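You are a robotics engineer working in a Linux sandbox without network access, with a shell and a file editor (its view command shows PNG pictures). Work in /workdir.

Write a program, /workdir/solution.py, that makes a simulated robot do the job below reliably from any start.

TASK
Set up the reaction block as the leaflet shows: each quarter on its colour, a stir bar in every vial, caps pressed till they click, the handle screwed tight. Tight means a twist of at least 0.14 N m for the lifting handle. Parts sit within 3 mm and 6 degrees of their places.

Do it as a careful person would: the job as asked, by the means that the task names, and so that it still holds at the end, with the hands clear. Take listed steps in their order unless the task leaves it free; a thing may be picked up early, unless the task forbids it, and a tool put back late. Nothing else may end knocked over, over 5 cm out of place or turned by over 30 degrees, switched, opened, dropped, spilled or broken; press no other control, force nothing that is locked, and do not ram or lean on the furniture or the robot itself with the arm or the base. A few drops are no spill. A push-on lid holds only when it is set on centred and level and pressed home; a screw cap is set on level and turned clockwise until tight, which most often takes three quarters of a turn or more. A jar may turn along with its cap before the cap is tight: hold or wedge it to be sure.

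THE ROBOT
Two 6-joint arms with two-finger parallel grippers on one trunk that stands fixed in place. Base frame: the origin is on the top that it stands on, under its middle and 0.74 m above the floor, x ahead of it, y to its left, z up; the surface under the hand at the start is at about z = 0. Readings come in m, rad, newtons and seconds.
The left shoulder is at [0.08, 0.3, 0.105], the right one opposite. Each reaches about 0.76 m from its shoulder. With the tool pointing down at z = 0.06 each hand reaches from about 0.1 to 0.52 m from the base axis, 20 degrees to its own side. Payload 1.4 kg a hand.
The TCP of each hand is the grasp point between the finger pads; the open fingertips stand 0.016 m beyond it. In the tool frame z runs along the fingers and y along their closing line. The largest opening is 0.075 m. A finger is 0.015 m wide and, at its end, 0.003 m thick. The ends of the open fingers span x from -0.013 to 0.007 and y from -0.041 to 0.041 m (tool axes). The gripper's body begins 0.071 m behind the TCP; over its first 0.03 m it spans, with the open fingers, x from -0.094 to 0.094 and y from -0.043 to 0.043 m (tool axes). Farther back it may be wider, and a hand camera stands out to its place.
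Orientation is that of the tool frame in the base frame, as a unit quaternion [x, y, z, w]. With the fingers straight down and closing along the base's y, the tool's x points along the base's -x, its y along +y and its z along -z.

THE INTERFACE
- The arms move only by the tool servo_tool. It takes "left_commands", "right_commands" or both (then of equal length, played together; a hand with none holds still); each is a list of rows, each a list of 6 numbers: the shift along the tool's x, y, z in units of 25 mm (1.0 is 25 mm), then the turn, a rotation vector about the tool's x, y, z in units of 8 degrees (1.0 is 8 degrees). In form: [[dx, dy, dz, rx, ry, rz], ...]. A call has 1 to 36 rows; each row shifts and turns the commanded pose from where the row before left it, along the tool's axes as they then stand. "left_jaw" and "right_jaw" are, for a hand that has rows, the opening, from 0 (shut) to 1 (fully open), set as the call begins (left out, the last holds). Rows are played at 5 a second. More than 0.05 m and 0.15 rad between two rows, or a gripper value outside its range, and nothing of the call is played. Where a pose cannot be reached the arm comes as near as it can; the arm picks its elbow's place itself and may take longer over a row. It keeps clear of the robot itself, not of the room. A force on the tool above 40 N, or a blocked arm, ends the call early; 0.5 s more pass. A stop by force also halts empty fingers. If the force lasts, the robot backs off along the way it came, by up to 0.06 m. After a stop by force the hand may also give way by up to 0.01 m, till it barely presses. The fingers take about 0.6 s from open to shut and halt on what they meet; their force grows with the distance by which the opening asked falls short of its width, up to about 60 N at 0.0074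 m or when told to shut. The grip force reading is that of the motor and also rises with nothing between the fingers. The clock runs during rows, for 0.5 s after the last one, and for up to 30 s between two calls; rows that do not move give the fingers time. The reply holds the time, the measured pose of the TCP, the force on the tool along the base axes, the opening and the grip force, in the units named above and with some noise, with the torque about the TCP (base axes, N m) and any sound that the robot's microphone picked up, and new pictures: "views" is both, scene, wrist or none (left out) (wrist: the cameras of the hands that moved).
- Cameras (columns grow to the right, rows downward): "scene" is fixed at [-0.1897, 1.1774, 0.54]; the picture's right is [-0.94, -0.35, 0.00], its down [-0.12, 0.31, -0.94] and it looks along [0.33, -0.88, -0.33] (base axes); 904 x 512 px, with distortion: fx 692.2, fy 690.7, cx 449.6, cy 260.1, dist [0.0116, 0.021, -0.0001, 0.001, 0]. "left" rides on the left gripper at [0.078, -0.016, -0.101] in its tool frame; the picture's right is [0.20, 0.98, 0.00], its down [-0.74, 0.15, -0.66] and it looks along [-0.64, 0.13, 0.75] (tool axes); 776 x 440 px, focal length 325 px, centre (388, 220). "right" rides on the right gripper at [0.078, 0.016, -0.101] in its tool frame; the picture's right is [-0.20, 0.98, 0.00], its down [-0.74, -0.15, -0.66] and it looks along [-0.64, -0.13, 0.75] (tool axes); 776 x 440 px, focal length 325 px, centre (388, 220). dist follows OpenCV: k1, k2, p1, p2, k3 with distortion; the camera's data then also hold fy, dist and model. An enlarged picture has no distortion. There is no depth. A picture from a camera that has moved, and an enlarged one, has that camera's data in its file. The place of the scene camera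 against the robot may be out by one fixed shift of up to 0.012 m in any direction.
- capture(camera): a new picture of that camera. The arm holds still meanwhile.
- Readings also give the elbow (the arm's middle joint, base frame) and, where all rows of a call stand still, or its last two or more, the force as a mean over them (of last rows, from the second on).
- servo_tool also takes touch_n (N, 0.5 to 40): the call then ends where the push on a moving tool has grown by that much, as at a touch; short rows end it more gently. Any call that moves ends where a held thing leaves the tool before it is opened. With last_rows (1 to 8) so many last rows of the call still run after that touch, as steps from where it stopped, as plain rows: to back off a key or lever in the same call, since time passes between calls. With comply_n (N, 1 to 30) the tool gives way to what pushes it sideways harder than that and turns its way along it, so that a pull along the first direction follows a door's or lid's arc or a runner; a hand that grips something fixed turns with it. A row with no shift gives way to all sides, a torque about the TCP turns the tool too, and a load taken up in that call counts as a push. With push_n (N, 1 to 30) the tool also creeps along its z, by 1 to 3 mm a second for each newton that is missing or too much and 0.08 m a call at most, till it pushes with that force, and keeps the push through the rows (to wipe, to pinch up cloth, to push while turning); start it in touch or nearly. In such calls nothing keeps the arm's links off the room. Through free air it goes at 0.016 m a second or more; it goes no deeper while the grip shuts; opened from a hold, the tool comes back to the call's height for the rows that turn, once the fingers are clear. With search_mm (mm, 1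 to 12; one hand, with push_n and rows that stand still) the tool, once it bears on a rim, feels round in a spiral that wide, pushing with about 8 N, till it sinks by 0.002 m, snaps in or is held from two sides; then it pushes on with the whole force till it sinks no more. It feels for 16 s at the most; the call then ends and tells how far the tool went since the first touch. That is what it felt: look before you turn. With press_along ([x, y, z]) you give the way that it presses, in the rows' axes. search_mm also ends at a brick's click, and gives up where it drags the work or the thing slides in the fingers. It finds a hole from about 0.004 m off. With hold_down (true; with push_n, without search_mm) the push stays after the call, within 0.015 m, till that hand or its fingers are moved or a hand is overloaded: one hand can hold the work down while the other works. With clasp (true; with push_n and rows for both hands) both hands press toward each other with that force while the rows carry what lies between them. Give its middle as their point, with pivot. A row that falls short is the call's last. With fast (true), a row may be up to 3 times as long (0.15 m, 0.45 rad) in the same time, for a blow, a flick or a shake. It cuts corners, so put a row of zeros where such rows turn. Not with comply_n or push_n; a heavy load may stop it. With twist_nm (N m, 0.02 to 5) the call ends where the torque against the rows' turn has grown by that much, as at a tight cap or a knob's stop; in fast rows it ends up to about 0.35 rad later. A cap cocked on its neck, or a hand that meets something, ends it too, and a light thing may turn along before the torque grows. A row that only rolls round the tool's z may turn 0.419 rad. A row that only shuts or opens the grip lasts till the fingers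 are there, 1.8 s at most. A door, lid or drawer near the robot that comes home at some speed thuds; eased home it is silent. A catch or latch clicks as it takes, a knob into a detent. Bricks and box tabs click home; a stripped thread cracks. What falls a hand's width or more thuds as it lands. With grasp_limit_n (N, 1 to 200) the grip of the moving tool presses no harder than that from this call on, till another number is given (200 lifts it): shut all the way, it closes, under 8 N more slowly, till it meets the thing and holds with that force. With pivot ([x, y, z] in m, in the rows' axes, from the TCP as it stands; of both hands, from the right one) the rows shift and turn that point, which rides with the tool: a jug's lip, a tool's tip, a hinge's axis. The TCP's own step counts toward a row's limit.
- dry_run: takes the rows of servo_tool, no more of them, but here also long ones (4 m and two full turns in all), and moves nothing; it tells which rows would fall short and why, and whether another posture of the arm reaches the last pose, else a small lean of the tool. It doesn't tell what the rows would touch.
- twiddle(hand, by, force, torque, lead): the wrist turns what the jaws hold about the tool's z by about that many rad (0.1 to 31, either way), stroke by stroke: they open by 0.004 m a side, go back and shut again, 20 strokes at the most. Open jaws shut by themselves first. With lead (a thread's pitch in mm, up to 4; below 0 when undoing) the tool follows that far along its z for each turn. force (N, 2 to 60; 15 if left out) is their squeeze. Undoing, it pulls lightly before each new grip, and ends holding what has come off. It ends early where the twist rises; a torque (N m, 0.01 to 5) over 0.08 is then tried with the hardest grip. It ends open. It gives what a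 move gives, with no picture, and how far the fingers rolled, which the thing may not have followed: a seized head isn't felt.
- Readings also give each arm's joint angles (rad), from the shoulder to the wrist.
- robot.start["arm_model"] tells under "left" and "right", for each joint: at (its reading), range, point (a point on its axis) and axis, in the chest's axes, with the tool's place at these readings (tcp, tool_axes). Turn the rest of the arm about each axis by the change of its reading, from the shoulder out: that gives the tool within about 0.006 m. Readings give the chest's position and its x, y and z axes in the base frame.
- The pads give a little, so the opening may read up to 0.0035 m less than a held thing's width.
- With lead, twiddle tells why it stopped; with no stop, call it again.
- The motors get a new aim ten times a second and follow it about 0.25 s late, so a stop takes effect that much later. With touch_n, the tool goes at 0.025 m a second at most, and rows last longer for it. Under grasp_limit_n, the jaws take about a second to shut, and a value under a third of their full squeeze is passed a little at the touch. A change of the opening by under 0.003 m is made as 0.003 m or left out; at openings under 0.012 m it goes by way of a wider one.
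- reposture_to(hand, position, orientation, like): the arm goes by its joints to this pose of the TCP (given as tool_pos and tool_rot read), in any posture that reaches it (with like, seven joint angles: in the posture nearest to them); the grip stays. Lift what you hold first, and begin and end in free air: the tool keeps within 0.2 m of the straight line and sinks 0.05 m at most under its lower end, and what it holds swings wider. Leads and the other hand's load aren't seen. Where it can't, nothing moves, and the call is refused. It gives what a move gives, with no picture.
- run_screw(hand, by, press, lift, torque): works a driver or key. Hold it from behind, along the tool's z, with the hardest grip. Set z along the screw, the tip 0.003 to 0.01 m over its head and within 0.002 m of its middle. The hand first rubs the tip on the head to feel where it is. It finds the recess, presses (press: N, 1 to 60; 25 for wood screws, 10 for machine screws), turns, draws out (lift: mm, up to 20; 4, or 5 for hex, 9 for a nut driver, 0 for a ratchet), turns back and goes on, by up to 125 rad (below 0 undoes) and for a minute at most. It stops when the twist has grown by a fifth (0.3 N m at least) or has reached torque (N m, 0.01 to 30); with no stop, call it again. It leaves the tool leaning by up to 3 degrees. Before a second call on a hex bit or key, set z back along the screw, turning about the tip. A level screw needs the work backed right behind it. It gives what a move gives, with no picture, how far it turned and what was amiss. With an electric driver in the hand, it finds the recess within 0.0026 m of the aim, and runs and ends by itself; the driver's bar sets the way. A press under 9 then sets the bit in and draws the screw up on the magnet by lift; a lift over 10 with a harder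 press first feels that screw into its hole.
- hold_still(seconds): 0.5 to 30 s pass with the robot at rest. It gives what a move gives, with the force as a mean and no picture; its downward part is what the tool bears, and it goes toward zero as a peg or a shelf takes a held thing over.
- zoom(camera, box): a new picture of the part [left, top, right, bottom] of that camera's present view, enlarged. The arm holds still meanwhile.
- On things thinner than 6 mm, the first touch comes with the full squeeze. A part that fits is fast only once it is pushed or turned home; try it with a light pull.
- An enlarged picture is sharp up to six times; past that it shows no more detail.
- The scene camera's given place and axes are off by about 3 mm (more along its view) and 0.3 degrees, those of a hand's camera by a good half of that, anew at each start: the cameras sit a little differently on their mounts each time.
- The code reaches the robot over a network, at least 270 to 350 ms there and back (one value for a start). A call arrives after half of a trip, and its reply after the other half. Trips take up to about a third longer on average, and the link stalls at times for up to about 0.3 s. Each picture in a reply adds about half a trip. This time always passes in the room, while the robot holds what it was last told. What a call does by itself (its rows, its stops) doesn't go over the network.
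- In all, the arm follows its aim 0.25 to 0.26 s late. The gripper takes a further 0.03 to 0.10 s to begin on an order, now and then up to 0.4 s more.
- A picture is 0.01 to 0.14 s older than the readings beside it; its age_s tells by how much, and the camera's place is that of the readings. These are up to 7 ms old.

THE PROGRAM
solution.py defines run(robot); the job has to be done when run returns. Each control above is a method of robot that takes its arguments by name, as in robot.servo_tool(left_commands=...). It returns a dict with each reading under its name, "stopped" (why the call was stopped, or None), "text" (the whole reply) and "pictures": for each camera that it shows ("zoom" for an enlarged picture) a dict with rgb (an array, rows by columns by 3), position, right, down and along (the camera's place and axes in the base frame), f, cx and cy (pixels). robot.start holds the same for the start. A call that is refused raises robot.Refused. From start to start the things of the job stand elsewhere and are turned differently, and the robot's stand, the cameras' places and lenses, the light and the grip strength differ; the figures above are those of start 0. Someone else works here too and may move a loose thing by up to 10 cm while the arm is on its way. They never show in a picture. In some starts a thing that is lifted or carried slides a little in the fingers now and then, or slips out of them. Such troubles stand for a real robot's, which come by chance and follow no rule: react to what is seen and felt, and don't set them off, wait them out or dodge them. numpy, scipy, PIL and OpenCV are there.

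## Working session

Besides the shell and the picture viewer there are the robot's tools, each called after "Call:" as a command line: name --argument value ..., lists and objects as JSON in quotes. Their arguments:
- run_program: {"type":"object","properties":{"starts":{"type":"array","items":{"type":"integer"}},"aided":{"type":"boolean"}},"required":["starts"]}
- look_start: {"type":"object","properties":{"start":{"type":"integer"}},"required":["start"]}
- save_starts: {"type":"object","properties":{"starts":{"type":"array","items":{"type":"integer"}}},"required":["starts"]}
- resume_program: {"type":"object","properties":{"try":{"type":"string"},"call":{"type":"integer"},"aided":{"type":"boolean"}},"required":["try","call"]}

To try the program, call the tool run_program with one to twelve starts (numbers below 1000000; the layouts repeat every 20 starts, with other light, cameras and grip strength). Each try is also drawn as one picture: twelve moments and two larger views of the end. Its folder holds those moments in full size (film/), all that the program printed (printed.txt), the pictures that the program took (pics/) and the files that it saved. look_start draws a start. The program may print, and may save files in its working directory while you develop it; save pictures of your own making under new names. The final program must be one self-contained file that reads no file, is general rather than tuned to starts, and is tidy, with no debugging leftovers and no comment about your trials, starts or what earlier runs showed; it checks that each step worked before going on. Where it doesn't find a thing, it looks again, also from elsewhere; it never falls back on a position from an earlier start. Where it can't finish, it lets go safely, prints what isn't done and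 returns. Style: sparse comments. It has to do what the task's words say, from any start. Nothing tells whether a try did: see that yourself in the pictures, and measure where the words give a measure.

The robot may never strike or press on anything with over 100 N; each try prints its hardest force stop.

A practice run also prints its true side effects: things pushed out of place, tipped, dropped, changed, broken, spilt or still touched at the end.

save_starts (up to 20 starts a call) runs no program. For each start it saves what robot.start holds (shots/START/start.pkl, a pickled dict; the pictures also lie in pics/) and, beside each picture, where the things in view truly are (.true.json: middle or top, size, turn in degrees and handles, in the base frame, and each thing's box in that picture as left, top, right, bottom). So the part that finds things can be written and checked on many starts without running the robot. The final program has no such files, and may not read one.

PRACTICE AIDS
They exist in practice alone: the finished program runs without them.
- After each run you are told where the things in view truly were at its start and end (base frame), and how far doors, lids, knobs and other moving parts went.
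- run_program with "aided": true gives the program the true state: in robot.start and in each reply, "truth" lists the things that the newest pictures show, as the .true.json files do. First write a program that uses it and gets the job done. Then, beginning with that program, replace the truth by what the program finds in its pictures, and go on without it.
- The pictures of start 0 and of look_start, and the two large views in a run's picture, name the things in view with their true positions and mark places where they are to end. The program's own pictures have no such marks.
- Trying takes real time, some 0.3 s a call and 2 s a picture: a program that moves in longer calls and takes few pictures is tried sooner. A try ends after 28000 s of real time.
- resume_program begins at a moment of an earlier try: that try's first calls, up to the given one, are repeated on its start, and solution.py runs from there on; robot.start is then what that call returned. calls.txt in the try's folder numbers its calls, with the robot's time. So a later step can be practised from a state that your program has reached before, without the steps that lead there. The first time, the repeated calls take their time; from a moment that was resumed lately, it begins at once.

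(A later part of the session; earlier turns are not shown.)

```bash
cd /workdir; cat src/g_find.py src/h_cell.py
```

```text
def outlines(view, paint):
    mask = np.uint8((likeness(view.smooth, paint) > 0.5) & view.free)
    return [c[:, 0].astype(float) for c in cv2.findContours(mask, cv2.RETR_EXTERNAL, cv2.CHAIN_APPROX_NONE)[0] if len(c) >= 16]


def find_dots(view):
    """The holder's pose from three or four of its colour dots, with their places in its frame and in the picture."""
    options = []
    for paint, angle in QUADRANT.items():
        options.append([None])
        for outline in outlines(view, paint):
            P = np.float32(view.at_height(outline, FLOOR)[:, :2])
            centre, r = cv2.minEnclosingCircle(P)
            if 0.009 < r < 0.02 and cv2.contourArea(P) > 0.45 * np.pi * r * r:
                options[-1].append((0.036 * np.exp(1j * (angle + np.pi / 4)), complex(*centre)))
    best = (0.009, None)
    for dots in itertools.product(*options):
        if sum(d is not None for d in dots) >= 3:
            own, seen = np.array([d for d in dots if d]).T
            spin, centre = np.polyfit(own, seen, 1)
            error = abs(own * spin + centre - seen).max() + 0.003 * (4 - len(own))
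            if error < best[0] and 0.72 < abs(spin) < 1.35:
                own, seen = (np.c_[z.real, z.imag, [FLOOR] * len(z)] for z in (own, seen))
                best = error, (pose([centre.real, centre.imag, 0], about(2, np.angle(spin))), own, view.pixel(seen))
    return best[1]


def measure_camera(view, stirrer):
    """Places the view's camera against the holder, however far it was off. Tells whether that worked."""
    found = find_dots(view)
    if found is None:
        return False
    P, start = put(stirrer.T, found[1]), view.cam

    def misfit(x):
        view.place(nudged(start, x))
        return np.r_[(view.pixel(P) - found[2]).ravel() / (0.004 * view.f), x / np.repeat([0.02, 0.07], 3)]

    view.place(nudged(start, least_squares(misfit, np.zeros(6), x_scale=0.01).x))
    for reach in (0.004, 0.0015):
        adjust([view], [stirrer], reach=reach, loose=(0.02, 0.1))
    return stirrer.match > 0.55 and stirrer.points > 80


def tones(rgb):
    """Lightness, warmth and greenness, on scales on which a change of light is a mere shift."""
    logs = np.log(np.asarray(rgb, np.float32) + 6)
    return logs @ np.array([[0.3, 1, -0.5], [0.5, 0, 1], [0.2, -1, -0.5]], np.float32)


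def paint_map(view, paint):
    if paint in HUES:
        return likeness(view.smooth, paint)
    light, warmth, green = np.moveaxis(tones(view.smooth), -1, 0)
    tint = abs(warmth) + abs(green)
    usual = np.median(light[view.free])
    if paint == "black":
        return ramp(light - usual, -0.45, -0.85) * ramp(tint, 0.45, 0.3)
    pale = light - 1.2 * tint
    k = int(view.f * (0.06 if paint == "label" else 0.17)) | 1
    return ramp(cv2.morphologyEx(pale, cv2.MORPH_TOPHAT, np.ones((k, k), np.uint8)), 0.1, 0.4) * ramp(tint, 0.3, 0.18)


def hulls(part):
    if isinstance(part.shape, Stirrer):
        bodies = [grid((-0.125, 0.081), (-0.08, 0.08), (0, 0.045)), barrel(0.07, [EZ * 0.05, EZ * RIM])]
    elif isinstance(part.shape, Ring):
        P = np.stack([spots(r, z, 16) for r in (Ring.inner, Ring.outer + 0.001) for z in (0, Ring.height)], 1)
        bodies = np.concatenate([P, np.roll(P, 1, 0)], 1)
    else:
        bodies = [skin(part.shape)]
    return [put(part.T, P) for P in bodies]


def floor_map(view, parts):
    """The pixels that neither the hand nor one of these parts takes up."""
    return view.free & ~view.cover(P for part in parts for P in hulls(part))


def sight(view, known, paint):
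    """Where a paint may be looked for, where it is seen, and what speaks against a part's border."""
    floor, like = floor_map(view, known), paint_map(view, paint)
    if paint == "orange":
        floor |= (like > 0.5) & floor_map(view, [p for p in known if p.shape.paint == paint])
    return view, floor, like, like + 3 * ramp(hsv(view.smooth)[..., 1], 0.45, 0.6) if paint == "label" else like


def shown(view, P):
    uv = view.pixel(P)
    return np.flatnonzero((norm(P - view.eye) < 0.5) & view.inside(uv, -0.06 * view.f))


def paint_scores(shape, poses, sights, quick=False):
    inner, outer = shape.stencil()
    inner, sums = inner[::max(1, len(inner) // 4)] if quick else inner, np.zeros((4, len(poses)))
    for view, floor, like, against in sights:
        i = shown(view, put(poses, shape.middle[None])[:, 0])
        weight = (0.25 / norm(poses[i, :3, 3] - view.eye)) ** 2
        uv = view.pixel(put(poses[i], inner))
        ok = view.inside(uv) & view.pick(floor, uv)
        sums[:2, i] += weight * [(view.pick(like, uv) * ok).mean(1), ok.mean(1)]
        if not quick:
            uv, low = (view.pixel(put(poses[i], outer - EZ * z)) for z in (0, shape.drop))
            ok = view.inside(uv) & view.inside(low) & view.pick(floor, uv) & view.pick(floor, low)
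            sums[2:, i] += weight * [(np.minimum(view.pick(against, uv), view.pick(against, low)) * ok).mean(1), ok.mean(1)]
    return (sums[0] / (sums[1] + 0.15) - (0 if quick else (sums[2] + 0.1) / (sums[3] + 0.2)))


def glass_map(view, floor):
    """Glass is a little greener than any blend of table, board and paper. Strong colours tell nothing."""
    light, warmth, green = np.moveaxis(tones(cv2.GaussianBlur(np.float32(view.smooth), (0, 0), view.f / 270)), -1, 0)
    green = green - 0.14 * warmth + 0.014 * light
    plain = floor & (abs(warmth) < 0.5) & (light > 3.7)
    green -= np.median(green[plain]) if plain.any() else 0
    plain &= (green > -0.035) & (green < 0.075)
    coarse = np.uint8(np.where(plain, green, 0)[::4, ::4] * 1000 + 100.5)
    usual = cv2.resize(cv2.medianBlur(coarse, int(view.f / 12) | 1), light.shape[::-1]) / np.float32(1000) - 0.1
    known = cv2.erode(np.uint8(plain), np.ones((5, 5)))
    return np.stack([ramp(green - usual, 0.003, 0.018) * known, known, light], -1)


VIAL_BODY = np.vstack([heading(np.array([-0.6, 0, 0.6])) * 0.012 + EZ * z for z in (0.008, 0.016, 0.024, 0.032, 0.056)])
VIAL_BESIDE = np.vstack([grid([0], (-0.018, 0.018), (0.006, 0.018, 0.03, 0.044, 0.056)), grid([-0.015], (-0.006, 0.006), [0.068]),
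                         grid([0.015], (-0.006, 0.006), [-0.006])])
VIAL_BAND = np.vstack([heading(np.array([-0.6, 0, 0.6])) * 0.0138 + EZ * z for z in (0.043, 0.032, 0.054)])


def vial_scores(shape, poses, sights, quick=False):
    sums = np.zeros((6, len(poses)))
    for view, glass in sights:
        i = shown(view, put(poses, shape.middle[None])[:, 0])
        way, axis = unit(view.eye - poses[i, :3, 3]), poses[i, :3, 2]
        side = unit(np.cross(axis, way))
        facing = pose(poses[i, :3, 3], np.stack([np.cross(side, axis), side, axis], -1))
        steep = (way * axis).sum(1)
        flipped = facing @ pose(R=about(2, np.pi * (steep < 0)))
        weight = (0.25 / norm(poses[i, :3, 3] - view.eye)) ** 2 * ramp(abs(steep), 1, 0.8)

        def read(frames, P):
            uv = view.pixel(put(frames, P))
            return view.pick(glass, uv) * view.inside(uv)[..., None]

        sums[:2, i] += weight * read(facing, VIAL_BODY[[4, 10]] if quick else VIAL_BODY)[..., :2].mean(1).T
        if not quick:
            sums[2:4, i] += weight * read(flipped, VIAL_BESIDE)[..., :2].mean(1).T
            band = read(facing, VIAL_BAND).reshape(-1, 3, 3, 3)
            step = band[:, :1, :, 2] - band[:, 1:, :, 2]
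            weight = weight * band[..., 1].mean((1, 2)) ** 2 
            sums[4:, i] += weight * [np.clip(step.min(1) * 5, -0.5, 1).mean(1), np.ones(len(i))]
    return sums[0] / (sums[1] + 0.4) - sums[2] / (sums[3] + 0.1) + 0.4 * sums[4] / (sums[5] + 0.3)


def find_leaflet(views, stirrer):
    """The longest straight border between the table and something paler behind the stirrer."""
    P = grid(np.arange(0.08, 0.4, 0.003) + stirrer.T[0, 3], np.arange(-0.62, 0.62, 0.006), [0])
    sums = np.zeros((2, len(P)), np.float32)
    for view in views:
        floor = floor_map(view, [stirrer])
        near, far = view.pixel(P - EX * 0.007), view.pixel(P + [0.004, 0, 0.006])
        ok = view.open_at(near) & view.open_at(far) & view.pick(floor, near) & (norm(P - view.eye) < 0.5)
        step = tones(view.pick(view.smooth, far[ok])) - tones(view.pick(view.smooth, near[ok]))
        sums[:, ok] += [ramp(step[:, 1], -0.04, -0.12) * ramp(step[:, 0], -0.15, 0), np.ones(len(step))]
    rows = len(np.unique(P[:, 0]))
    border, best = (sums[0] / (sums[1] + 0.3)).reshape(rows, -1), (0.25, None)
    for slope in np.arange(-0.2, 0.21, 0.015):
        kernel = np.zeros((41, 71), np.float32)
        kernel[np.round(20 - 2 * slope * np.arange(-35, 36)).astype(int), np.arange(71)] = 1 / 71
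        score = cv2.filter2D(border, -1, kernel, borderType=cv2.BORDER_CONSTANT).ravel()
        if score.max() > best[0]:
            best = score.max(), Part(Leaflet(), pose(P[score.argmax()], about(2, slope)))
    return best[1]


def level_map(views, known):
    """For each cell of the floor grid: how far round it table or board is bare, and its height."""
    sums = np.zeros((3, len(FLOOR_GRID)))
    for view in views:
        i = shown(view, FLOOR_GRID)
        uv = view.pixel(FLOOR_GRID[i] + 0.003 * EZ)
        light, warmth, green = np.moveaxis(tones(view.smooth), -1, 0)
        usual = cv2.medianBlur(np.uint8(light * 40), int(view.f / 12) | 1) / 40
        rough = (abs(light - usual) > 0.22) | (abs(warmth) > 0.55) | (abs(green) > 0.12) | (light < 3.4)
        weight = (view.inside(uv) & view.pick(floor_map(view, known), uv)) * (0.25 / norm(FLOOR_GRID[i] - view.eye)) ** 4
        sums[:, i] += weight * [view.pick(warmth, uv), view.pick(rough, uv), np.ones(len(i))]
    sheet = lambda a: a.reshape(len(np.unique(FLOOR_GRID[:, 0])), -1)
    away = lambda cells: cv2.distanceTransform(np.pad(np.uint8(~sheet(cells)), 1), cv2.DIST_L2, 5)[1:-1, 1:-1].ravel() * 0.004
    seen, (warmth, rough) = sums[2] > 0.02, sums[:2] / (sums[2] + 1e-9)
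    barred = (seen & (rough > 0.4)) | (away(seen) > 0.035)
    warm = warmth > np.percentile(warmth[seen & ~barred], [12, 80]).mean()
    warm = away(seen & warm) < away(seen & ~warm)
    table, board = away(barred | ~warm), away(barred | warm)
    return np.maximum(table, board), 0.006 * (board > table)


def peaks(poses, scores, shape, least, most, apart=0):
    ends = put(poses, shape.middle + np.outer((-1, 1), EX) * (0.02 if isinstance(shape, Quarter) else 0))
    out = []
    while len(out) < most and len(scores) and scores.max() > least:
        k = scores.argmax()
        out.append((scores[k], poses[k]))
        scores = np.where(norm(ends - ends[k]).max(1) < (apart or np.clip(shape.bound, 0.016, 0.022 if shape.opaque else 0.03)), -9, scores)
    return out


def guesses(shape, views, known, places):
    """Likely poses of such a part, with its middle over one of the places."""
    turned = lambda poses, turns: (poses[:, None] @ turns).reshape(-1, 4, 4)
    if isinstance(shape, Vial):
        sights = [(v, glass_map(v, floor_map(v, known))) for v in views]
        low = places[vial_scores(shape, pose(places - 0.006 * EZ - 0.01 * EX), sights, True) > 0.2]
        sets = pose(places), turned(pose(low), spins(12) @ pose([-0.02, 0, 0.012], about(1, np.pi / 2)))
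        sets = [poses[vial_scores(shape, poses, sights, True) > 0.15] for poses in sets]
        return [peak for poses in sets for peak in peaks(poses, vial_scores(shape, poses, sights), shape, 0.22, 7)]
    sights = [sight(v, known, shape.paint) for v in views]
    poses = pose(places + EZ * (0.012 if isinstance(shape, Bar) else 0))
    poses = poses[paint_scores(shape, poses, sights, True) > 0.2]
    if not shape.symmetric:
        poses = turned(poses, spins(20, 180) if isinstance(shape, Bar) else spins(6))
    return peaks(poses, paint_scores(shape, poses, sights), shape, 0.2, 2 * shape.count + (3 if isinstance(shape, Quarter) else 1))


def refine(part, views, known, reach=0.004):
    """Fits the part to the nearest views that show it, and leaves these as they were."""
    middle = put(part.T, part.shape.middle)
    views = sorted((v for v in views if v.open_at(v.pixel(middle))), key=lambda v: norm(v.eye - middle) / v.f)[:4]
    cameras = [v.cam for v in views]
    adjust(views, [part], [p for p in known if norm(p.T[:3, 3] - middle) < 0.25], reach, (0.001, 0.2 * DEG))
    for view, cam in zip(views, cameras):
        view.place(cam)


def overlap(a, b):
    return a.shape.distance(put(inv(a.T) @ b.T, skin(b.shape))).min() < -0.003 or norm(a.middle - b.middle) < 0.012


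def detect(shape, views, known, places):
    """Parts of that shape that the views show, the surest first."""
    found, kept = [], []
    for score, T in guesses(shape, views, known, places):
        part = Part(shape, T)
        refine(part, views, known)
        part.score = score + part.match
        found.append(part)
    for part in sorted(found, key=lambda p: -p.score):
        if part.match > 0.42 and part.score > shape.least and not any(overlap(other, part) for other in kept + known):
            kept.append(part)
    return kept


def patches(shape, views, known, centre):
    """Points near the centre, at any height, round which all views show the part's paint."""
    span, size = np.arange(-0.16, 0.161, 0.005), 0.006 if isinstance(shape, Ring) else 0.4 * shape.outer
    P = centre * [1, 1, 0] + grid(span, span, np.arange(0.005, 0.14, 0.007))
    sums = np.zeros((2, len(P)))
    for view in views:
        like = paint_map(view, shape.paint) * floor_map(view, [p for p in known if p.shape.paint == shape.paint or shape.paint not in HUES])
        like = cv2.GaussianBlur(np.float32(like), (0, 0), size * view.f / 0.27)
        for offset in spots(0.071, 0, 12) if isinstance(shape, Ring) else [0]:
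            uv = view.pixel(P + offset)
            sums += view.open_at(uv) * [np.sqrt(view.pick(like, uv)), np.ones(len(P))]
    return [T[:3, 3] for _, T in peaks(pose(P), sums[0] / (sums[1] + 0.3 * sums[1].max()), shape, 0.2, 3, 0.025)]


def fallen(shape, views, known, centre):
    """The part that the views show best near the centre, however it lies and whatever it lies on."""
    turns = [S @ pose(R=about(1, tilt * DEG) @ about(2, spin * DEG)) for tilt, spin in [(0, 0), *shape.lies]
             for S in spins(360 if shape.symmetric and tilt % 180 == 0 else 30 if isinstance(shape, Ring) else 12)]
    tries, best = [], (0, None)
    for point, T in itertools.product(patches(shape, views, known, centre), turns):
        T = pose(point) @ T @ pose((shape.drop / 2 - shape.height) * EZ)
        shift, score = best_shift(views, [Part(shape, T)], (), 0.012, steps=9)
        tries.append((score, shifted(T, shift)))
    upright = [t for t in tries if t[1][2, 2] > 0.99]
    for _, T in [t for some, n in ((tries, 8), (upright, 2)) for t in sorted(some, key=lambda t: -t[0])[:n]]:
        part = Part(shape, T)
        for reach in (0.006, 0.003):
            part.doubt = moved_doubt(doubts(0.006, 12 * DEG), np.eye(3), part.T[:3, 3] - part.middle)
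            refine(part, views, known, reach)
        if part.match > 0.5 and not any(overlap(other, part) for other in known):
            best = max(best, ((part.match - 0.4) * part.points, part), key=lambda b: b[0])
    return best[1]


def holder_guess(view, centre, paints):
    """The pose near the centre at which the holder's dots, or the quarters on them, fit their colours best."""
    span = np.arange(-0.12, 0.121, 0.004)
    poses = (centre @ pose(grid(span, span, [0]))[:, None] @ pose(R=about(2, np.arange(-40, 41, 4) * DEG))).reshape(-1, 4, 4)
    score = np.zeros(len(poses))
    for colour in QUADRANT:
        inner, outer = spots(0.009, 0, 8), spots(0.017, 0, 8)
        if colour in paints:
            inner, outer = Quarter(colour).stencil()[0], spots(0.011, Quarter.height - 0.002, 6)
        like = likeness(view.smooth, colour) * (hsv(view.smooth)[..., 2] > 0.25)
        for P, weight in ((inner[::1 + len(inner) // 12], 1), (outer, -0.5)):
            uv = view.pixel(put(poses @ quadrant(colour), P))
            score += weight * (view.pick(like, uv) * view.open_at(uv)).mean(1)
    return poses[score.argmax()]


# Places from which each hand looks over the table: radius, azimuth, height, tilt, roll.
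SURVEY = [(0.3, -3, 0.19, 12, 0), (0.3, -45, 0.2, 14, 0), (0.17, -42, 0.18, 7, 0), (0.2, 0, 0.175, 4, 90), (0.16, 0, 0.175, 5, 0),
          (0.2, 25, 0.175, 4, -90), (0.3, 35, 0.19, 12, 0), (0.17, 50, 0.18, 7, 0)]
PARK = (0.2, 40, 0.21, 18, 0)


def stance(arm, r, azimuth, z, tilt, roll):
    p = arm.base + r * heading(np.array(arm.side * azimuth * DEG)) + z * EZ
    return inverse(arm.base, aimed(arm.base, p, tilt * DEG, arm.side * roll * DEG))


class Cell(Room):
    """The robot in its room: moving, looking, and learning its own errors."""

    def __init__(self, robot):
        super().__init__()
        self.robot, self.stirrer, self.views, self.clicks = robot, None, [], 0
        self.arms = [Arm(self, "left"), Arm(self, "right")]

    def call(self, name, **arguments):
        try:
            reply = getattr(self.robot, name)(**arguments)
        except self.robot.Refused as refusal:
            raise Trouble(f"the robot refused: {refusal}")
        self.clicks += any(word in str(reply.get("heard")) for word in ("snap", "click"))
        if reply.get("heard"): log('HEARD', reply["heard"])
        if "left_tool_pos" in reply:
            for arm in self.arms:
                arm.read(reply)
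        return reply

    def way(self, arm, goal, jaw):
        gap = max(arm.gap, jaw or 0)
        if arm.leeway(goal) < -0.05 or self.clearance(arm, goal, gap, load_of(arm)) < -0.004:
            raise Trouble("a place is out of reach")
        for other in self.arms:
            if other is not arm and self.stirrer and abs(other.angles - stance(other, *PARK))[0] > 0.3:
                self.park(other)
        path = self.route(arm, goal, gap)
        if path is None:
            raise Trouble("no clear way")
        return path

    def move(self, arm, path, jaw=None):
        arm.follow(path, jaw=jaw)
        if norm(arm.tool[:3, 3] - forward(arm.base, path[-1])[:3, 3]) > 0.02:
            raise Trouble("the arm fell short")

    def withdraw(self, arm):
        """Takes the hand a little way into the open."""
        arm.follow(self.escape(arm, arm.angles, arm.gap, load_of(arm)), 0.015, free=False)

    def travel(self, arm, goal, jaw=None):
        self.move(arm, self.way(arm, goal, jaw), jaw)

    def park(self, arm):
        path = self.route(arm, stance(arm, *PARK), arm.gap)
        if path is None:
            raise Trouble("no clear way back")
        self.move(arm, path)

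    def approach(self, arm, T, target, jaw=None):
        """Goes toward T, up to the last place at a safe distance that has the target in sight. Tells if there is one."""
        path = self.way(arm, inverse(arm.base, T), jaw)
        tools = forward(arm.base, path)
        Q = put(inv(tools @ arm.lens), target[None])[:, 0]
        seen = (abs(Q[:, 0]) < 0.9 * Q[:, 2]) & (Q[:, 1] > -0.55 * Q[:, 2]) & (Q[:, 1] < 0.15 * Q[:, 2])
        stops = np.flatnonzero(seen & (norm(tools[:, :3, 3] - T[:3, 3]) > 0.05) & (Q[:, 2] < 0.36))
        if len(stops):
            self.move(arm, path[:stops[-1] + 1], jaw)
        return len(stops) > 0

    def look(self, arm, points=None):
        """A picture from the hand, enlarged round the points if they are given."""
        if points is not None:
            f, cx, cy = arm.optics
            Q = put(inv(arm.tool @ arm.lens), points)
            uv, size = Q[:, :2] / np.maximum(Q[:, 2:], 0.01) * f + [cx, cy], 2 * np.array([cx, cy])
            low, high = np.clip(uv.min(0), 0, size), np.clip(uv.max(0), 0, size)
            span = size * max(((high - low) / size).max(), 0.2)
            if span[0] < 0.9 * size[0]:
                corner = np.clip((low + high - span) / 2, 0, size - span)
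                box = [int(x) for x in np.r_[corner, corner + span]]
                return View(self.call("zoom", camera=arm.name, box=box)["pictures"]["zoom"], arm)
        return View(self.call("capture", camera=arm.name)["pictures"][arm.name], arm)

    def viewpoints(self, arm, target, distances, margin, floor=None, ahead=25 * DEG):
        """Joint angles at which the hand's camera has the target well in sight, and the camera's places."""
        ways = grid(np.arange(0, 56, 5) * DEG, np.array([-105, -80, -40, 0, 40, 80, 105]) * DEG, np.array([-18, 0, 18]) * DEG, distances)
        tools = aimed(arm.base, target, *ways.T[:3])
        sight = arm.mount[:3, 3] + ways[:, 3:] * [-np.sin(ahead), 0.1 * arm.side, np.cos(ahead)]
        tools = shifted(tools, -np.einsum("nij,nj->ni", tools[:, :3, :3], sight))
        q, eyes = inverse(arm.base, tools), (tools @ arm.mount)[:, :3, 3]
        keep = (arm.leeway(q) > 0.02) & (unit(eyes - target)[:, 2] > 0.42)
        keep[keep] = self.clearance(arm, q[keep], OPEN, load_of(arm), floor=floor) >= margin
        return q[keep], eyes[keep]

    def look_down(self, arm, target, size, skip=()):
        """A picture of the target from as nearly straight above as the hand gets."""
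        q, eyes = map(np.vstack, zip(*(self.viewpoints(arm, target, (0.19, 0.22, 0.26), 0.015, ahead=a * DEG) for a in (14, 21))))
        if not len(q):
            raise Trouble("no place to look from")
        self.travel(arm, q[(3 * radius(unit(eyes - target)) + self.dimness(eyes, target + 0.04 * EZ, skip) + 0.08 * norm(q - arm.angles)).argmin()])
        return self.look(arm, target + barrel(size, [0 * EZ, 0.06 * EZ]))

    def survey(self):
        self.views = []
        for arm in self.arms:
            for place in SURVEY:
                with contextlib.suppress(Trouble):
                    self.travel(arm, stance(arm, *place), OPEN)
                    self.views.append(self.look(arm))

    def find_stirrer(self):
        found = [(view.arm, dots[0]) for view in self.views for dots in [find_dots(view)] if dots]
        if not found:
            raise Trouble("the stirrer was not found")
        spots = np.array([T[:3, 3] for _, T in found])
        T = found[norm(spots[:, None] - spots).sum(1).argmin()][1]
        self.stirrer = Part(Stirrer(), T, doubts(1e-7, 1e-7))
        self.parts.append(self.stirrer)

    def sight_holder(self, arm, sightings):
        """Measures the hand's camera against the holder from several postures. Tells whether these agree."""
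        stirrer, tried, count = self.stirrer, [], 0
        while count < 5 and len(tried) < 10:
            middle = put(stirrer.T, EZ * FLOOR)
            q, eyes = self.viewpoints(arm, middle, (0.22, 0.26, 0.3), 0.025, 0.1 if count else 0.135)
            if not len(q):
                break
            novelty = norm((q[:, None] - np.reshape(tried, (-1, 6))) * [1, 2, 2, 1, 1, 0.5]).min(1, initial=9)
            steep = unit(eyes - middle)[:, 2]
            tried.append(q[(novelty + steep if count else np.minimum(novelty, 0.5) + steep - abs(q[:, 4:]).sum(1)).argmax()])
            if self.route(arm, tried[-1], OPEN) is None:
                continue
            self.travel(arm, tried[-1])
            for points in [middle + barrel(0.075, [0 * EZ])][:count] + [None]:
                view = self.look(arm, points)
                if measure_camera(view, stirrer):
                    sightings.append(sighting(view, stirrer))
                    count += 1
                    misfit = calibrate(self.arms, stirrer, sightings)
                    log('cal', arm.name, stirrer.match, stirrer.points, misfit.max())
                    if misfit.max() > 9 and count > 1:
                        return False
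                    break
        return count >= 3

    def learn_arms(self):
        for _ in range(4):
            sightings = []
            if all(self.sight_holder(arm, sightings) for arm in self.arms):
                break
            for arm in self.arms:
                arm.params = MODEL_USUAL.copy()
            if sightings:
                arm, joints, seen, _ = sightings[-1]
                T = arm.true_pose(joints) @ arm.lens @ inv(seen)
                self.stirrer.T = pose(put(T, FLOOR * EZ) * [1, 1, 0], about(2, yaw_of(T)))
        else:
            raise Trouble("the holder could not be measured")
        for view in self.views:
            view.update()
```

```bash
cd /workdir; cat src/i_plan.py; cat src/dbg.py dev/x_run.py
```

```text
HOVER, RELAY = 0.04, 2.0
PAD = np.array([[FINGER_EDGE, -0.01], [FINGER_EDGE, 0.016], [-0.005, 0.016], [-0.027, -0.01]])
PAD = np.vstack([np.linspace(a, b, 40) for a, b in zip(PAD, PAD[1:])])


class Grip:
    """The tool's pose in a part's frame. Early is how far above its seat the part has to be let go."""

    def __init__(self, point, closing, tilt, pad, width, slack, cost, early=0.0, straight_up=False):
        R = about(2, closing - np.pi / 2) @ about(1, -tilt) @ np.diag([-1.0, 1, -1])
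        self.T = pose(point - R @ [pad[0], 0, pad[1]], R)
        self.width, self.opening, self.early = width, width + 2 * slack, early
        self.cost = cost + 0.3 * min(abs(tilt / (30 * DEG)), 2.3) ** 2
        self.back = EZ if straight_up else -R[:, 2]

    def moved_to(self, T):
        grip = copy.copy(self)
        grip.T = T
        return grip


def round_grip(low, tilt, width, slack, cost=0.0, early=0.0):
    """Across the part's axis, with the pads reaching down to the height low."""
    pad = 0.001 + 0.005 * np.clip(tilt / (25 * DEG), -1, 1), 0.016 - 0.01 * ramp(abs(tilt), 30 * DEG, 70 * DEG)
    return Grip(EZ * low, np.pi / 2, tilt, pad, width, slack, cost, early)


def wall_grip(way, flip, tilt, inner, outer, top, depth, slack, cost=0.0, early=0.0):
    """From above, with one finger in a round hole and the other outside its wall."""
    R = about(2, tilt)[:2, :2]
    across, down = (PAD @ R.T).T
    across = across[down > down.max() - depth]
    inner = np.sqrt(inner ** 2 - np.ptp(across) ** 2 / 4)
    pad = np.array([(across.min() + across.max()) / 2, down.max() - depth]) @ R
    return Grip(heading(np.array(way)) * (inner + outer) / 2 + EZ * top, way + flip * np.pi, tilt, pad, outer - inner, slack, cost, early, True)


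@functools.lru_cache(None)
def grips(shape, tumbled=False):
    tilts = lambda low, high: np.arange(low, high + 1, 7.5) * DEG
    across = lambda z, width, reach=0.008: [Grip(z * EZ, np.pi / 2, t, (0.001, reach), width, 0.007, 0.5) for t in tilts(-180, 170)[::2] if tumbled]
    if isinstance(shape, Ring):
        return [wall_grip(0.0, flip, t, shape.inner, shape.outer, shape.height, 0.015, 0.008, early=0.007) for flip in (0, 1) for t in tilts(0, 45)]
    if isinstance(shape, Quarter):
        walls = [wall_grip(way * DEG, flip, t, shape.bore, 0.024, shape.height, depth, 0.005, ramp(t, 15 * DEG, 0), early)
                 for way, depth, early in ((0, 0.0115, 0.002), (135, 0.015, 0), (-135, 0.015, 0)) for flip in (0, 1) for t in tilts(0, 45)]
        return walls + [Grip(about(2, side * np.pi / 4) @ [0.0305, -side * 0.022, 0.017] - PITCH_CIRCLE * EX, side * np.pi / 4 + flip * np.pi,
                             t, (0.001, 0.007), 0.057, 0.008, 0.5) for side in (-1, 1) for flip in (0, 1) for t in tilts(-180, 170)[::2] if tumbled]
    if isinstance(shape, Handle):
        return [round_grip(0.055, t, 0.028, 0.0075) for t in tilts(-30, 90)] + across(0.065, 0.028)
    if isinstance(shape, Probe):
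        return [round_grip(0.077, t, 0.013, 0.008) for t in tilts(-30, 90)] + across(0.087, 0.013, 0.012)
    if isinstance(shape, Vial):
        standing = [round_grip(low, t, 0.0272, 0.007, cost, max(0.0, 0.035 - low))
                    for low, cost in ((0.044, 0.15), (0.035, 0), (0.024, 0.8)) for t in tilts(-45, 60)]
        return standing + [Grip(EZ * 0.038, np.pi / 2, t, (0.001, reach), 0.0272, 0.007, cost)
                           for reach, cost in ((0.006, -0.5), (0.012, 0)) for t in np.r_[tilts(52.5, 135), -tilts(45, 135)]]
    if isinstance(shape, Cap):
        return [round_grip(0.0025, t, 0.0338, 0.006, 0.4 * (t / (20 * DEG) - 0.5) ** 2) for t in tilts(-52.5, 60)] + across(0.006, 0.0338, 0.012)
    return [Grip(-EZ * depth, np.pi / 2, t, (0.001 + 0.004 * np.clip(t / (25 * DEG), -1, 1), 0.016), 0.018, 0.005, cost)
            for depth, cost in ((0.0045, 0), (0.0022, 0.4)) for t in tilts(-37.5, 45)]


def alike(shape, T):
    """All poses in which the part looks the same as at T."""
    if not shape.symmetric:
        return T @ spins(180 if isinstance(shape, Bar) else 360)
    if abs(T[2, 2]) > 0.5:
        return T @ spins(10)
    side = unit(np.cross(T[:3, 2], EZ))
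    rolls = np.array([-30, -20, -10, 0, 10, 20, 30]) * DEG
    return pose(T[:3, 3], np.c_[np.cross(side, T[:3, 2]), side, T[:3, 2]]) @ pose(R=about(2, np.r_[rolls, rolls + np.pi]))


def underside(shape, T):
    low = put(T, skin(shape))[:, 2].min()
    return low - 0.008 if isinstance(shape, Bar) and low > 0.008 else low


class Station:
    """Where a part is taken or left: poses that are all as good, and how far it must rise to be free of the place."""

    def __init__(self, shape, poses, rise=0.03, final=False, skip=()):
        self.poses, self.rise, self.final, self.skip = poses, rise, final, skip
        self.floor = 0.0 if final or underside(shape, poses[0]) > 0.03 else underside(shape, poses[0])


def source(part):
    if part.astray():
        station = part.tried.station()
        return Station(part.shape, alike(part.shape, part.T), station.rise - (part.T - part.tried.T)[2, 3].clip(0, 0.008), False, station.skip)
    return Station(part.shape, alike(part.shape, part.T), 0.036)


def rate(room, arm, part, station, options):
    """For each grip, the cost of its best use at the station, and the part's pose for that."""
    G, back = np.array([g.T for g in options]), np.array([g.back for g in options])
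    opening, width, early = np.array([(g.opening, g.width, g.early * station.final) for g in options]).T
    tools = shifted(station.poses[:, None] @ G, early[:, None] * EZ)
    back = back @ np.swapaxes(station.poses[:, :3, :3], 1, 2)
    up = np.broadcast_to((station.rise - early)[:, None] * EZ, back.shape)
    q = np.array([inverse(arm.base, shifted(tools, d)) for d in (0, back * HOVER / 2, back * HOVER, up / 2, up)])
    free = arm.leeway(q).min(0)
    tips = tools[..., 2, 3] - abs(tools[..., 2, 1]) * (opening / 2 + 0.003) + (tools[..., 2, [0, 2]] @ PAD[::13].T).min(-1)
    cost = ramp(free, 0.25, 0) ** 2 + 0.25 * abs(q[0, ..., 4]) + 0.1 * abs(q[0, ..., 5]) + 0.3 * ramp(q[2, ..., 2], 1.2, 0.75)
    cost += arm.wariness(tools)
    cost[(free < 0) | (tips < station.floor + 0.0003) | (tools[..., 2, 2] > -0.25)] = np.inf
    cost[cost > np.sort(cost, 0)[min(13, len(cost) - 1)]] = np.inf
    clear = np.where(np.isfinite(cost), FAR, 0)
    for rows, gaps in (([0], opening), ([1, 2], opening), ([3, 4], width)):
        i, k = np.nonzero(clear > 0.001)
        if len(i):
            here = room.clearance(arm, q[rows][:, i, k], gaps[k], skip=(part, *station.skip), floor=station.floor - 0.012)
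            low = room.lowest(arm, q[0, i, k], gaps[k]) - station.floor if rows == [0] else 1
            clear[i, k] = np.minimum(clear[i, k], here.min(0)) * (low > 0)
    cost += np.where(clear > 0.001, 2 * ramp(clear, 0.012, 0) ** 2, np.inf)
    i, k = np.nonzero(np.isfinite(cost) & station.final)
    if len(i):
        eyes = (forward(arm.base, q[4, i, k]) @ arm.mount)[:, :3, 3]
        cost[i, k] += room.dimness(eyes, station.poses[i, :3, 3] + station.rise * EZ, (part, *station.skip))
    return cost.min(0), station.poses[cost.argmin(0)]


class Move:
    """One arm takes the part with one grip, at the pose seen as source, and leaves it at the station."""

    def __init__(self, cost, arm, grip, source, station):
        self.cost, self.arm, self.grip, self.source, self.station = cost, arm, grip, source, station


def laid(shape, tilt, spin):
    """The part lying on the ground with its middle over the origin."""
    R = about(1, tilt * DEG) @ about(2, spin * DEG)
    return pose(-(R @ shape.middle) * [1, 1, 0] - (skin(shape) @ R[2]).min() * EZ, R)


def rests(shape, spots, tilt):
    """Stations at which a part can be left on the way: upright, or else tipped by up to that tilt."""
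    if tilt:
        poses = [pose(p) @ S @ laid(shape, *lie) for p in spots[:2] for S in spins(45) for lie in shape.lies[:3] if lie[0] <= tilt]
    elif shape.symmetric:
        poses = [] if isinstance(shape, Probe) else pose(spots)
    else:
        turns = spins(30, 180) @ pose(EZ * Bar.thick) if isinstance(shape, Bar) else spins(20)
        poses = [pose(p) @ S for p in spots[:3] for S in turns]
    return [Station(shape, alike(shape, T)) for T in poses]


def plan(room, parts, goal):
    """The first move of the cheapest way to bring one of the parts to the goal, if need be by putting it down between."""
    shape, tumbled = parts[0].shape, any(p.T[2, 2] < 0.5 for p in parts)
    options = grips(shape, tumbled)
    own = np.tile([g.cost for g in options], 2)

    def costs(part, station):
        cost, poses = zip(*(rate(room, arm, part, station, options) for arm in room.arms))
        return np.concatenate(cost), np.concatenate(poses)

    takes = []
    for part in parts:
        cost, poses = costs(part, source(part))
        takes.append((part, cost + own, poses))
    onward = [(costs(None, goal)[0], goal)]

    def best():
        total, part, k, poses, station = min((((cost + rest).min(), part, (cost + rest).argmin(), poses, station)
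                                              for part, cost, poses in takes for rest, station in onward), key=lambda c: c[0])
        return part, Move(total, room.arms[k // len(options)], options[k % len(options)], poses[k], station)

    for tilt, enough in ((0, RELAY + 1), (180 if tumbled else 20, 3 * RELAY + 1)):
        if best()[1].cost < enough:
            break
        stops = [(costs(parts[0] if len(parts) == 1 else None, s)[0], s) for s in rests(shape, room.free_spots(parts), tilt)]
        for _ in range(2):
            onward += [(cost + RELAY + min((cost + own + rest).min() for rest, _ in onward), s) for cost, s in stops]
    return best()


def quadrant(colour):
    return pose(R=about(2, QUADRANT[colour] + np.pi / 4)) @ pose([PITCH_CIRCLE, 0, FLOOR])


class Seat:
    """Where a part belongs on the one below it, and how far above that the two first meet."""

    def __init__(self, shape, below, T, entry):
        self.shape, self.below, self.local, self.entry, self.part = shape, below, T, entry, None

    @property
    def T(self):
        return self.below.part.T @ self.local

    def confine(self):
        """Keeps its part upright and within the play that it has there."""
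        off = inv(self.T) @ self.part.T
        shift = off[:3, 3] * [1, 1, 0]
        spin = 0 if self.shape.symmetric else np.clip(yaw_of(off), -1.5 * DEG, 1.5 * DEG)
        self.part.T = self.T @ pose(shift * self.shape.play / max(norm(shift), self.shape.play), about(2, spin))
        self.part.doubt = doubts(0.6 * self.shape.play, 0.3 * DEG, 0.7 * DEG, 0.0003)

    def station(self):
        poses = self.T @ spins(10) if isinstance(self.shape, Bar) else alike(self.shape, self.T)
        return Station(self.shape, poses, max(self.entry, 0.034 * isinstance(self.shape, Quarter)) + 0.006, True,
                       [self.below.part] * isinstance(self.below.shape, Vial))


def leaflet_steps(stirrer):
    holder = Seat(stirrer.shape, None, None, 0)
    holder.part, vial, bar, cap, foot = stirrer, Vial(), Bar(), Cap(), Quarter.height - Quarter.depth
    quarters = [Seat(Quarter(colour), holder, quadrant(colour), RIM - FLOOR) for colour in QUADRANT]
    vials = [Seat(vial, below, pose(foot * EZ), Quarter.depth) for below in quarters]
    return {"insulating ring": [Seat(Ring(), holder, pose(PLATE * EZ), RIM - PLATE)],
            "quarters": quarters,
            "lifting handle": [Seat(Handle(), holder, pose(POST * EZ), STUD - POST)],
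            "vials": vials,
            "stir bars": [Seat(bar, below, pose((Vial.height + 0.0085) * EZ), 0.0) for below in vials],
            "caps": [Seat(cap, below, pose((Vial.height - 0.0078) * EZ), 0.0078) for below in vials],
            "temperature probe": [Seat(Probe(), quarters[3], pose([*Quarter.socket, foot]), Quarter.depth)]}


def hardest(room, seats):
    """The seat that would be hardest to get at once the others are taken."""
    def cost(seat):
        room.fixtures, fixtures = room.fixtures + [Part(s.shape, s.T) for s in seats if s is not seat], room.fixtures
        options, station = grips(seat.shape), seat.station()
        costs = [(rate(room, arm, None, station, options)[0] + [g.cost for g in options]).min() for arm in room.arms]
        room.fixtures = fixtures
        return min(costs[0] + RELAY * (side < 0), costs[1] + RELAY * (side > 0))

    side = sum(p.T[1, 3] for p in room.parts if type(p.shape) is type(seats[0].shape) and not p.seat)
    return seats[0] if len(seats) == 1 else max(seats, key=cost)


import pickle, os, time, traceback
class Recorder:
    def __init__(s, robot):
        globals()['REC']=s; s.clock=0; s.r=robot; s.start=robot.start; s.Refused=robot.Refused; s.n=0; s.f=open('rec.pkl','wb'); s.keep('start',{},robot.start)
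    def keep(s,name,k,r):
        pics={}
        if r.get('truth') and r.get('pictures'): s.true=r['truth']
        for c,p in (r.get('pictures') or {}).items():
            pics[c]={a:b for a,b in p.items() if a!='rgb'}
            pics[c]['png']=cv2.imencode('.webp',p['rgb'][...,::-1],[cv2.IMWRITE_WEBP_QUALITY,101])[1] if False else cv2.imencode('.png',p['rgb'][...,::-1],[cv2.IMWRITE_PNG_COMPRESSION,1])[1]
        pickle.dump((s.n,name,k,{a:b for a,b in r.items() if a!='pictures'},pics),s.f); s.f.flush()
    true=[]
    def nearest(s,part):
        key={'Ring':'ring','Quarter':part.shape.paint+' q','Handle':'handle','Vial':'glass','Cap':'cap','Probe':'probe','Bar':'bar','Stirrer':'stirrer'}[type(part.shape).__name__]
        T=[t for t in s.true if key in t['name']]
        return min(T,key=lambda t:norm(np.array(t['centre'])-part.middle)) if T else None
    def truth(s,part):
        t=s.nearest(part)
        return t and (t['centre'],t['tilt'])
    def __getattr__(s,name):
        def f(**k):
            s.n+=1
            if s.clock>2100: raise RuntimeError('too long')
            try: r=getattr(s.r,name)(**k)
            except s.Refused as e:
                s.keep(name,k,{'refused':str(e)}); raise
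            s.clock=r.get('clock',s.clock); s.keep(name,k,r); return r
        return f
def log(*a):
    with np.printoptions(precision=3,suppress=True,linewidth=200), open('log.txt','a') as f: print('[%d %.0f cpu%.0f]'%(REC.n,REC.clock,time.process_time()),*[round(float(x),4) if isinstance(x,(float,np.floating)) else x for x in a],file=f)
def tr(part,ref=None):
    def err(p):
        t=REC.nearest(p)
        c=put(p.T,np.array([-.022,0,.059])) if isinstance(p.shape,Stirrer) else put(p.T,about(2,np.pi/4).T@np.array([.0314,.0314,.017])-EX*PITCH_CIRCLE) if isinstance(p.shape,Quarter) else p.middle
        return (np.array(t['centre'])-c,t['tilt']) if t else (np.zeros(3)*np.nan,-1)
    e,t=err(part)
    return 'TR %s tilt %d/%.0f'%(np.round((e-(err(ref)[0] if ref else 0))*1e3,1),t,np.degrees(tilt_of(part.T)))
def dump(tag,x):
    os.makedirs('dump',exist_ok=True);pickle.dump(x,open('dump/%04d_%s.pkl'%(REC.n,tag),'wb'))
def shot(v,tag):
    im=v.smooth.copy()
    for t in getattr(v,'traces',[]):
        for uv,o in zip(t.uv,t.agreement()): cv2.circle(im,tuple(np.round(np.clip(uv,-999,9999)*16).astype(int)),20,(0,255,0) if o>.5 else (255,0,255),-1,cv2.LINE_AA,4)
    os.makedirs('shot',exist_ok=True);cv2.imwrite('shot/%04d_%s.jpg'%(REC.n,tag.replace(' ','')),im[...,::-1],[cv2.IMWRITE_JPEG_QUALITY,90])
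class _P(pickle.Pickler):
    def persistent_id(s,o):
        if isinstance(o,Recorder): return 'robot'
        if isinstance(o,type) and globals().get(o.__name__) is o and o.__module__==Part.__module__: return o.__name__
class _U(pickle.Unpickler):
    def persistent_load(s,k): return globals().get('REC') if k=='robot' else globals()[k]
def checkpoint(job):
    v,job.views=job.views,[]
    os.makedirs('state',exist_ok=True)
    with open('state/%04d.pkl'%REC.n,'wb') as f: _P(f).dump(job)
    job.views=v
def dev_work(c,order):
    c.prepare()
    for name in order:
        seats=c.steps[name];done=[]
        while True:
            todo=[s for s in seats if s.part is None and s not in done and s.below.part is not None][:9]
            if not todo or len(done)>=order[name]: break
            checkpoint(c)
            s=hardest(c,todo);done.append(s)
            try: c.fill(s)
            except Hopeless as t:
                log('GIVEUP',name,t)
                for a in c.arms:
                    if a.held: c.release(a)
                for p in c.parts:
                    if p.astray() and not p.seat: p.seat=s;s.part=p
    for a in c.arms: c.park(a)
def run(robot):
    robot=Recorder(robot);R=open('/workdir/dev/resume.txt').read().split()
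    try:
        if R:
            c=_U(open(R[0],'rb')).load();robot.n=int(R[0][-8:-4]);c.prepare=lambda:None;globals()['checkpoint']=lambda job:None
        else: c=Job(robot)
        dev_work(c,{'insulating ring':1,'quarters':4,'lifting handle':1,'vials':4,'stir bars':4,'caps':4,'temperature probe':1});log('DONE')
    except Exception: log(traceback.format_exc());print('FAILED')
```

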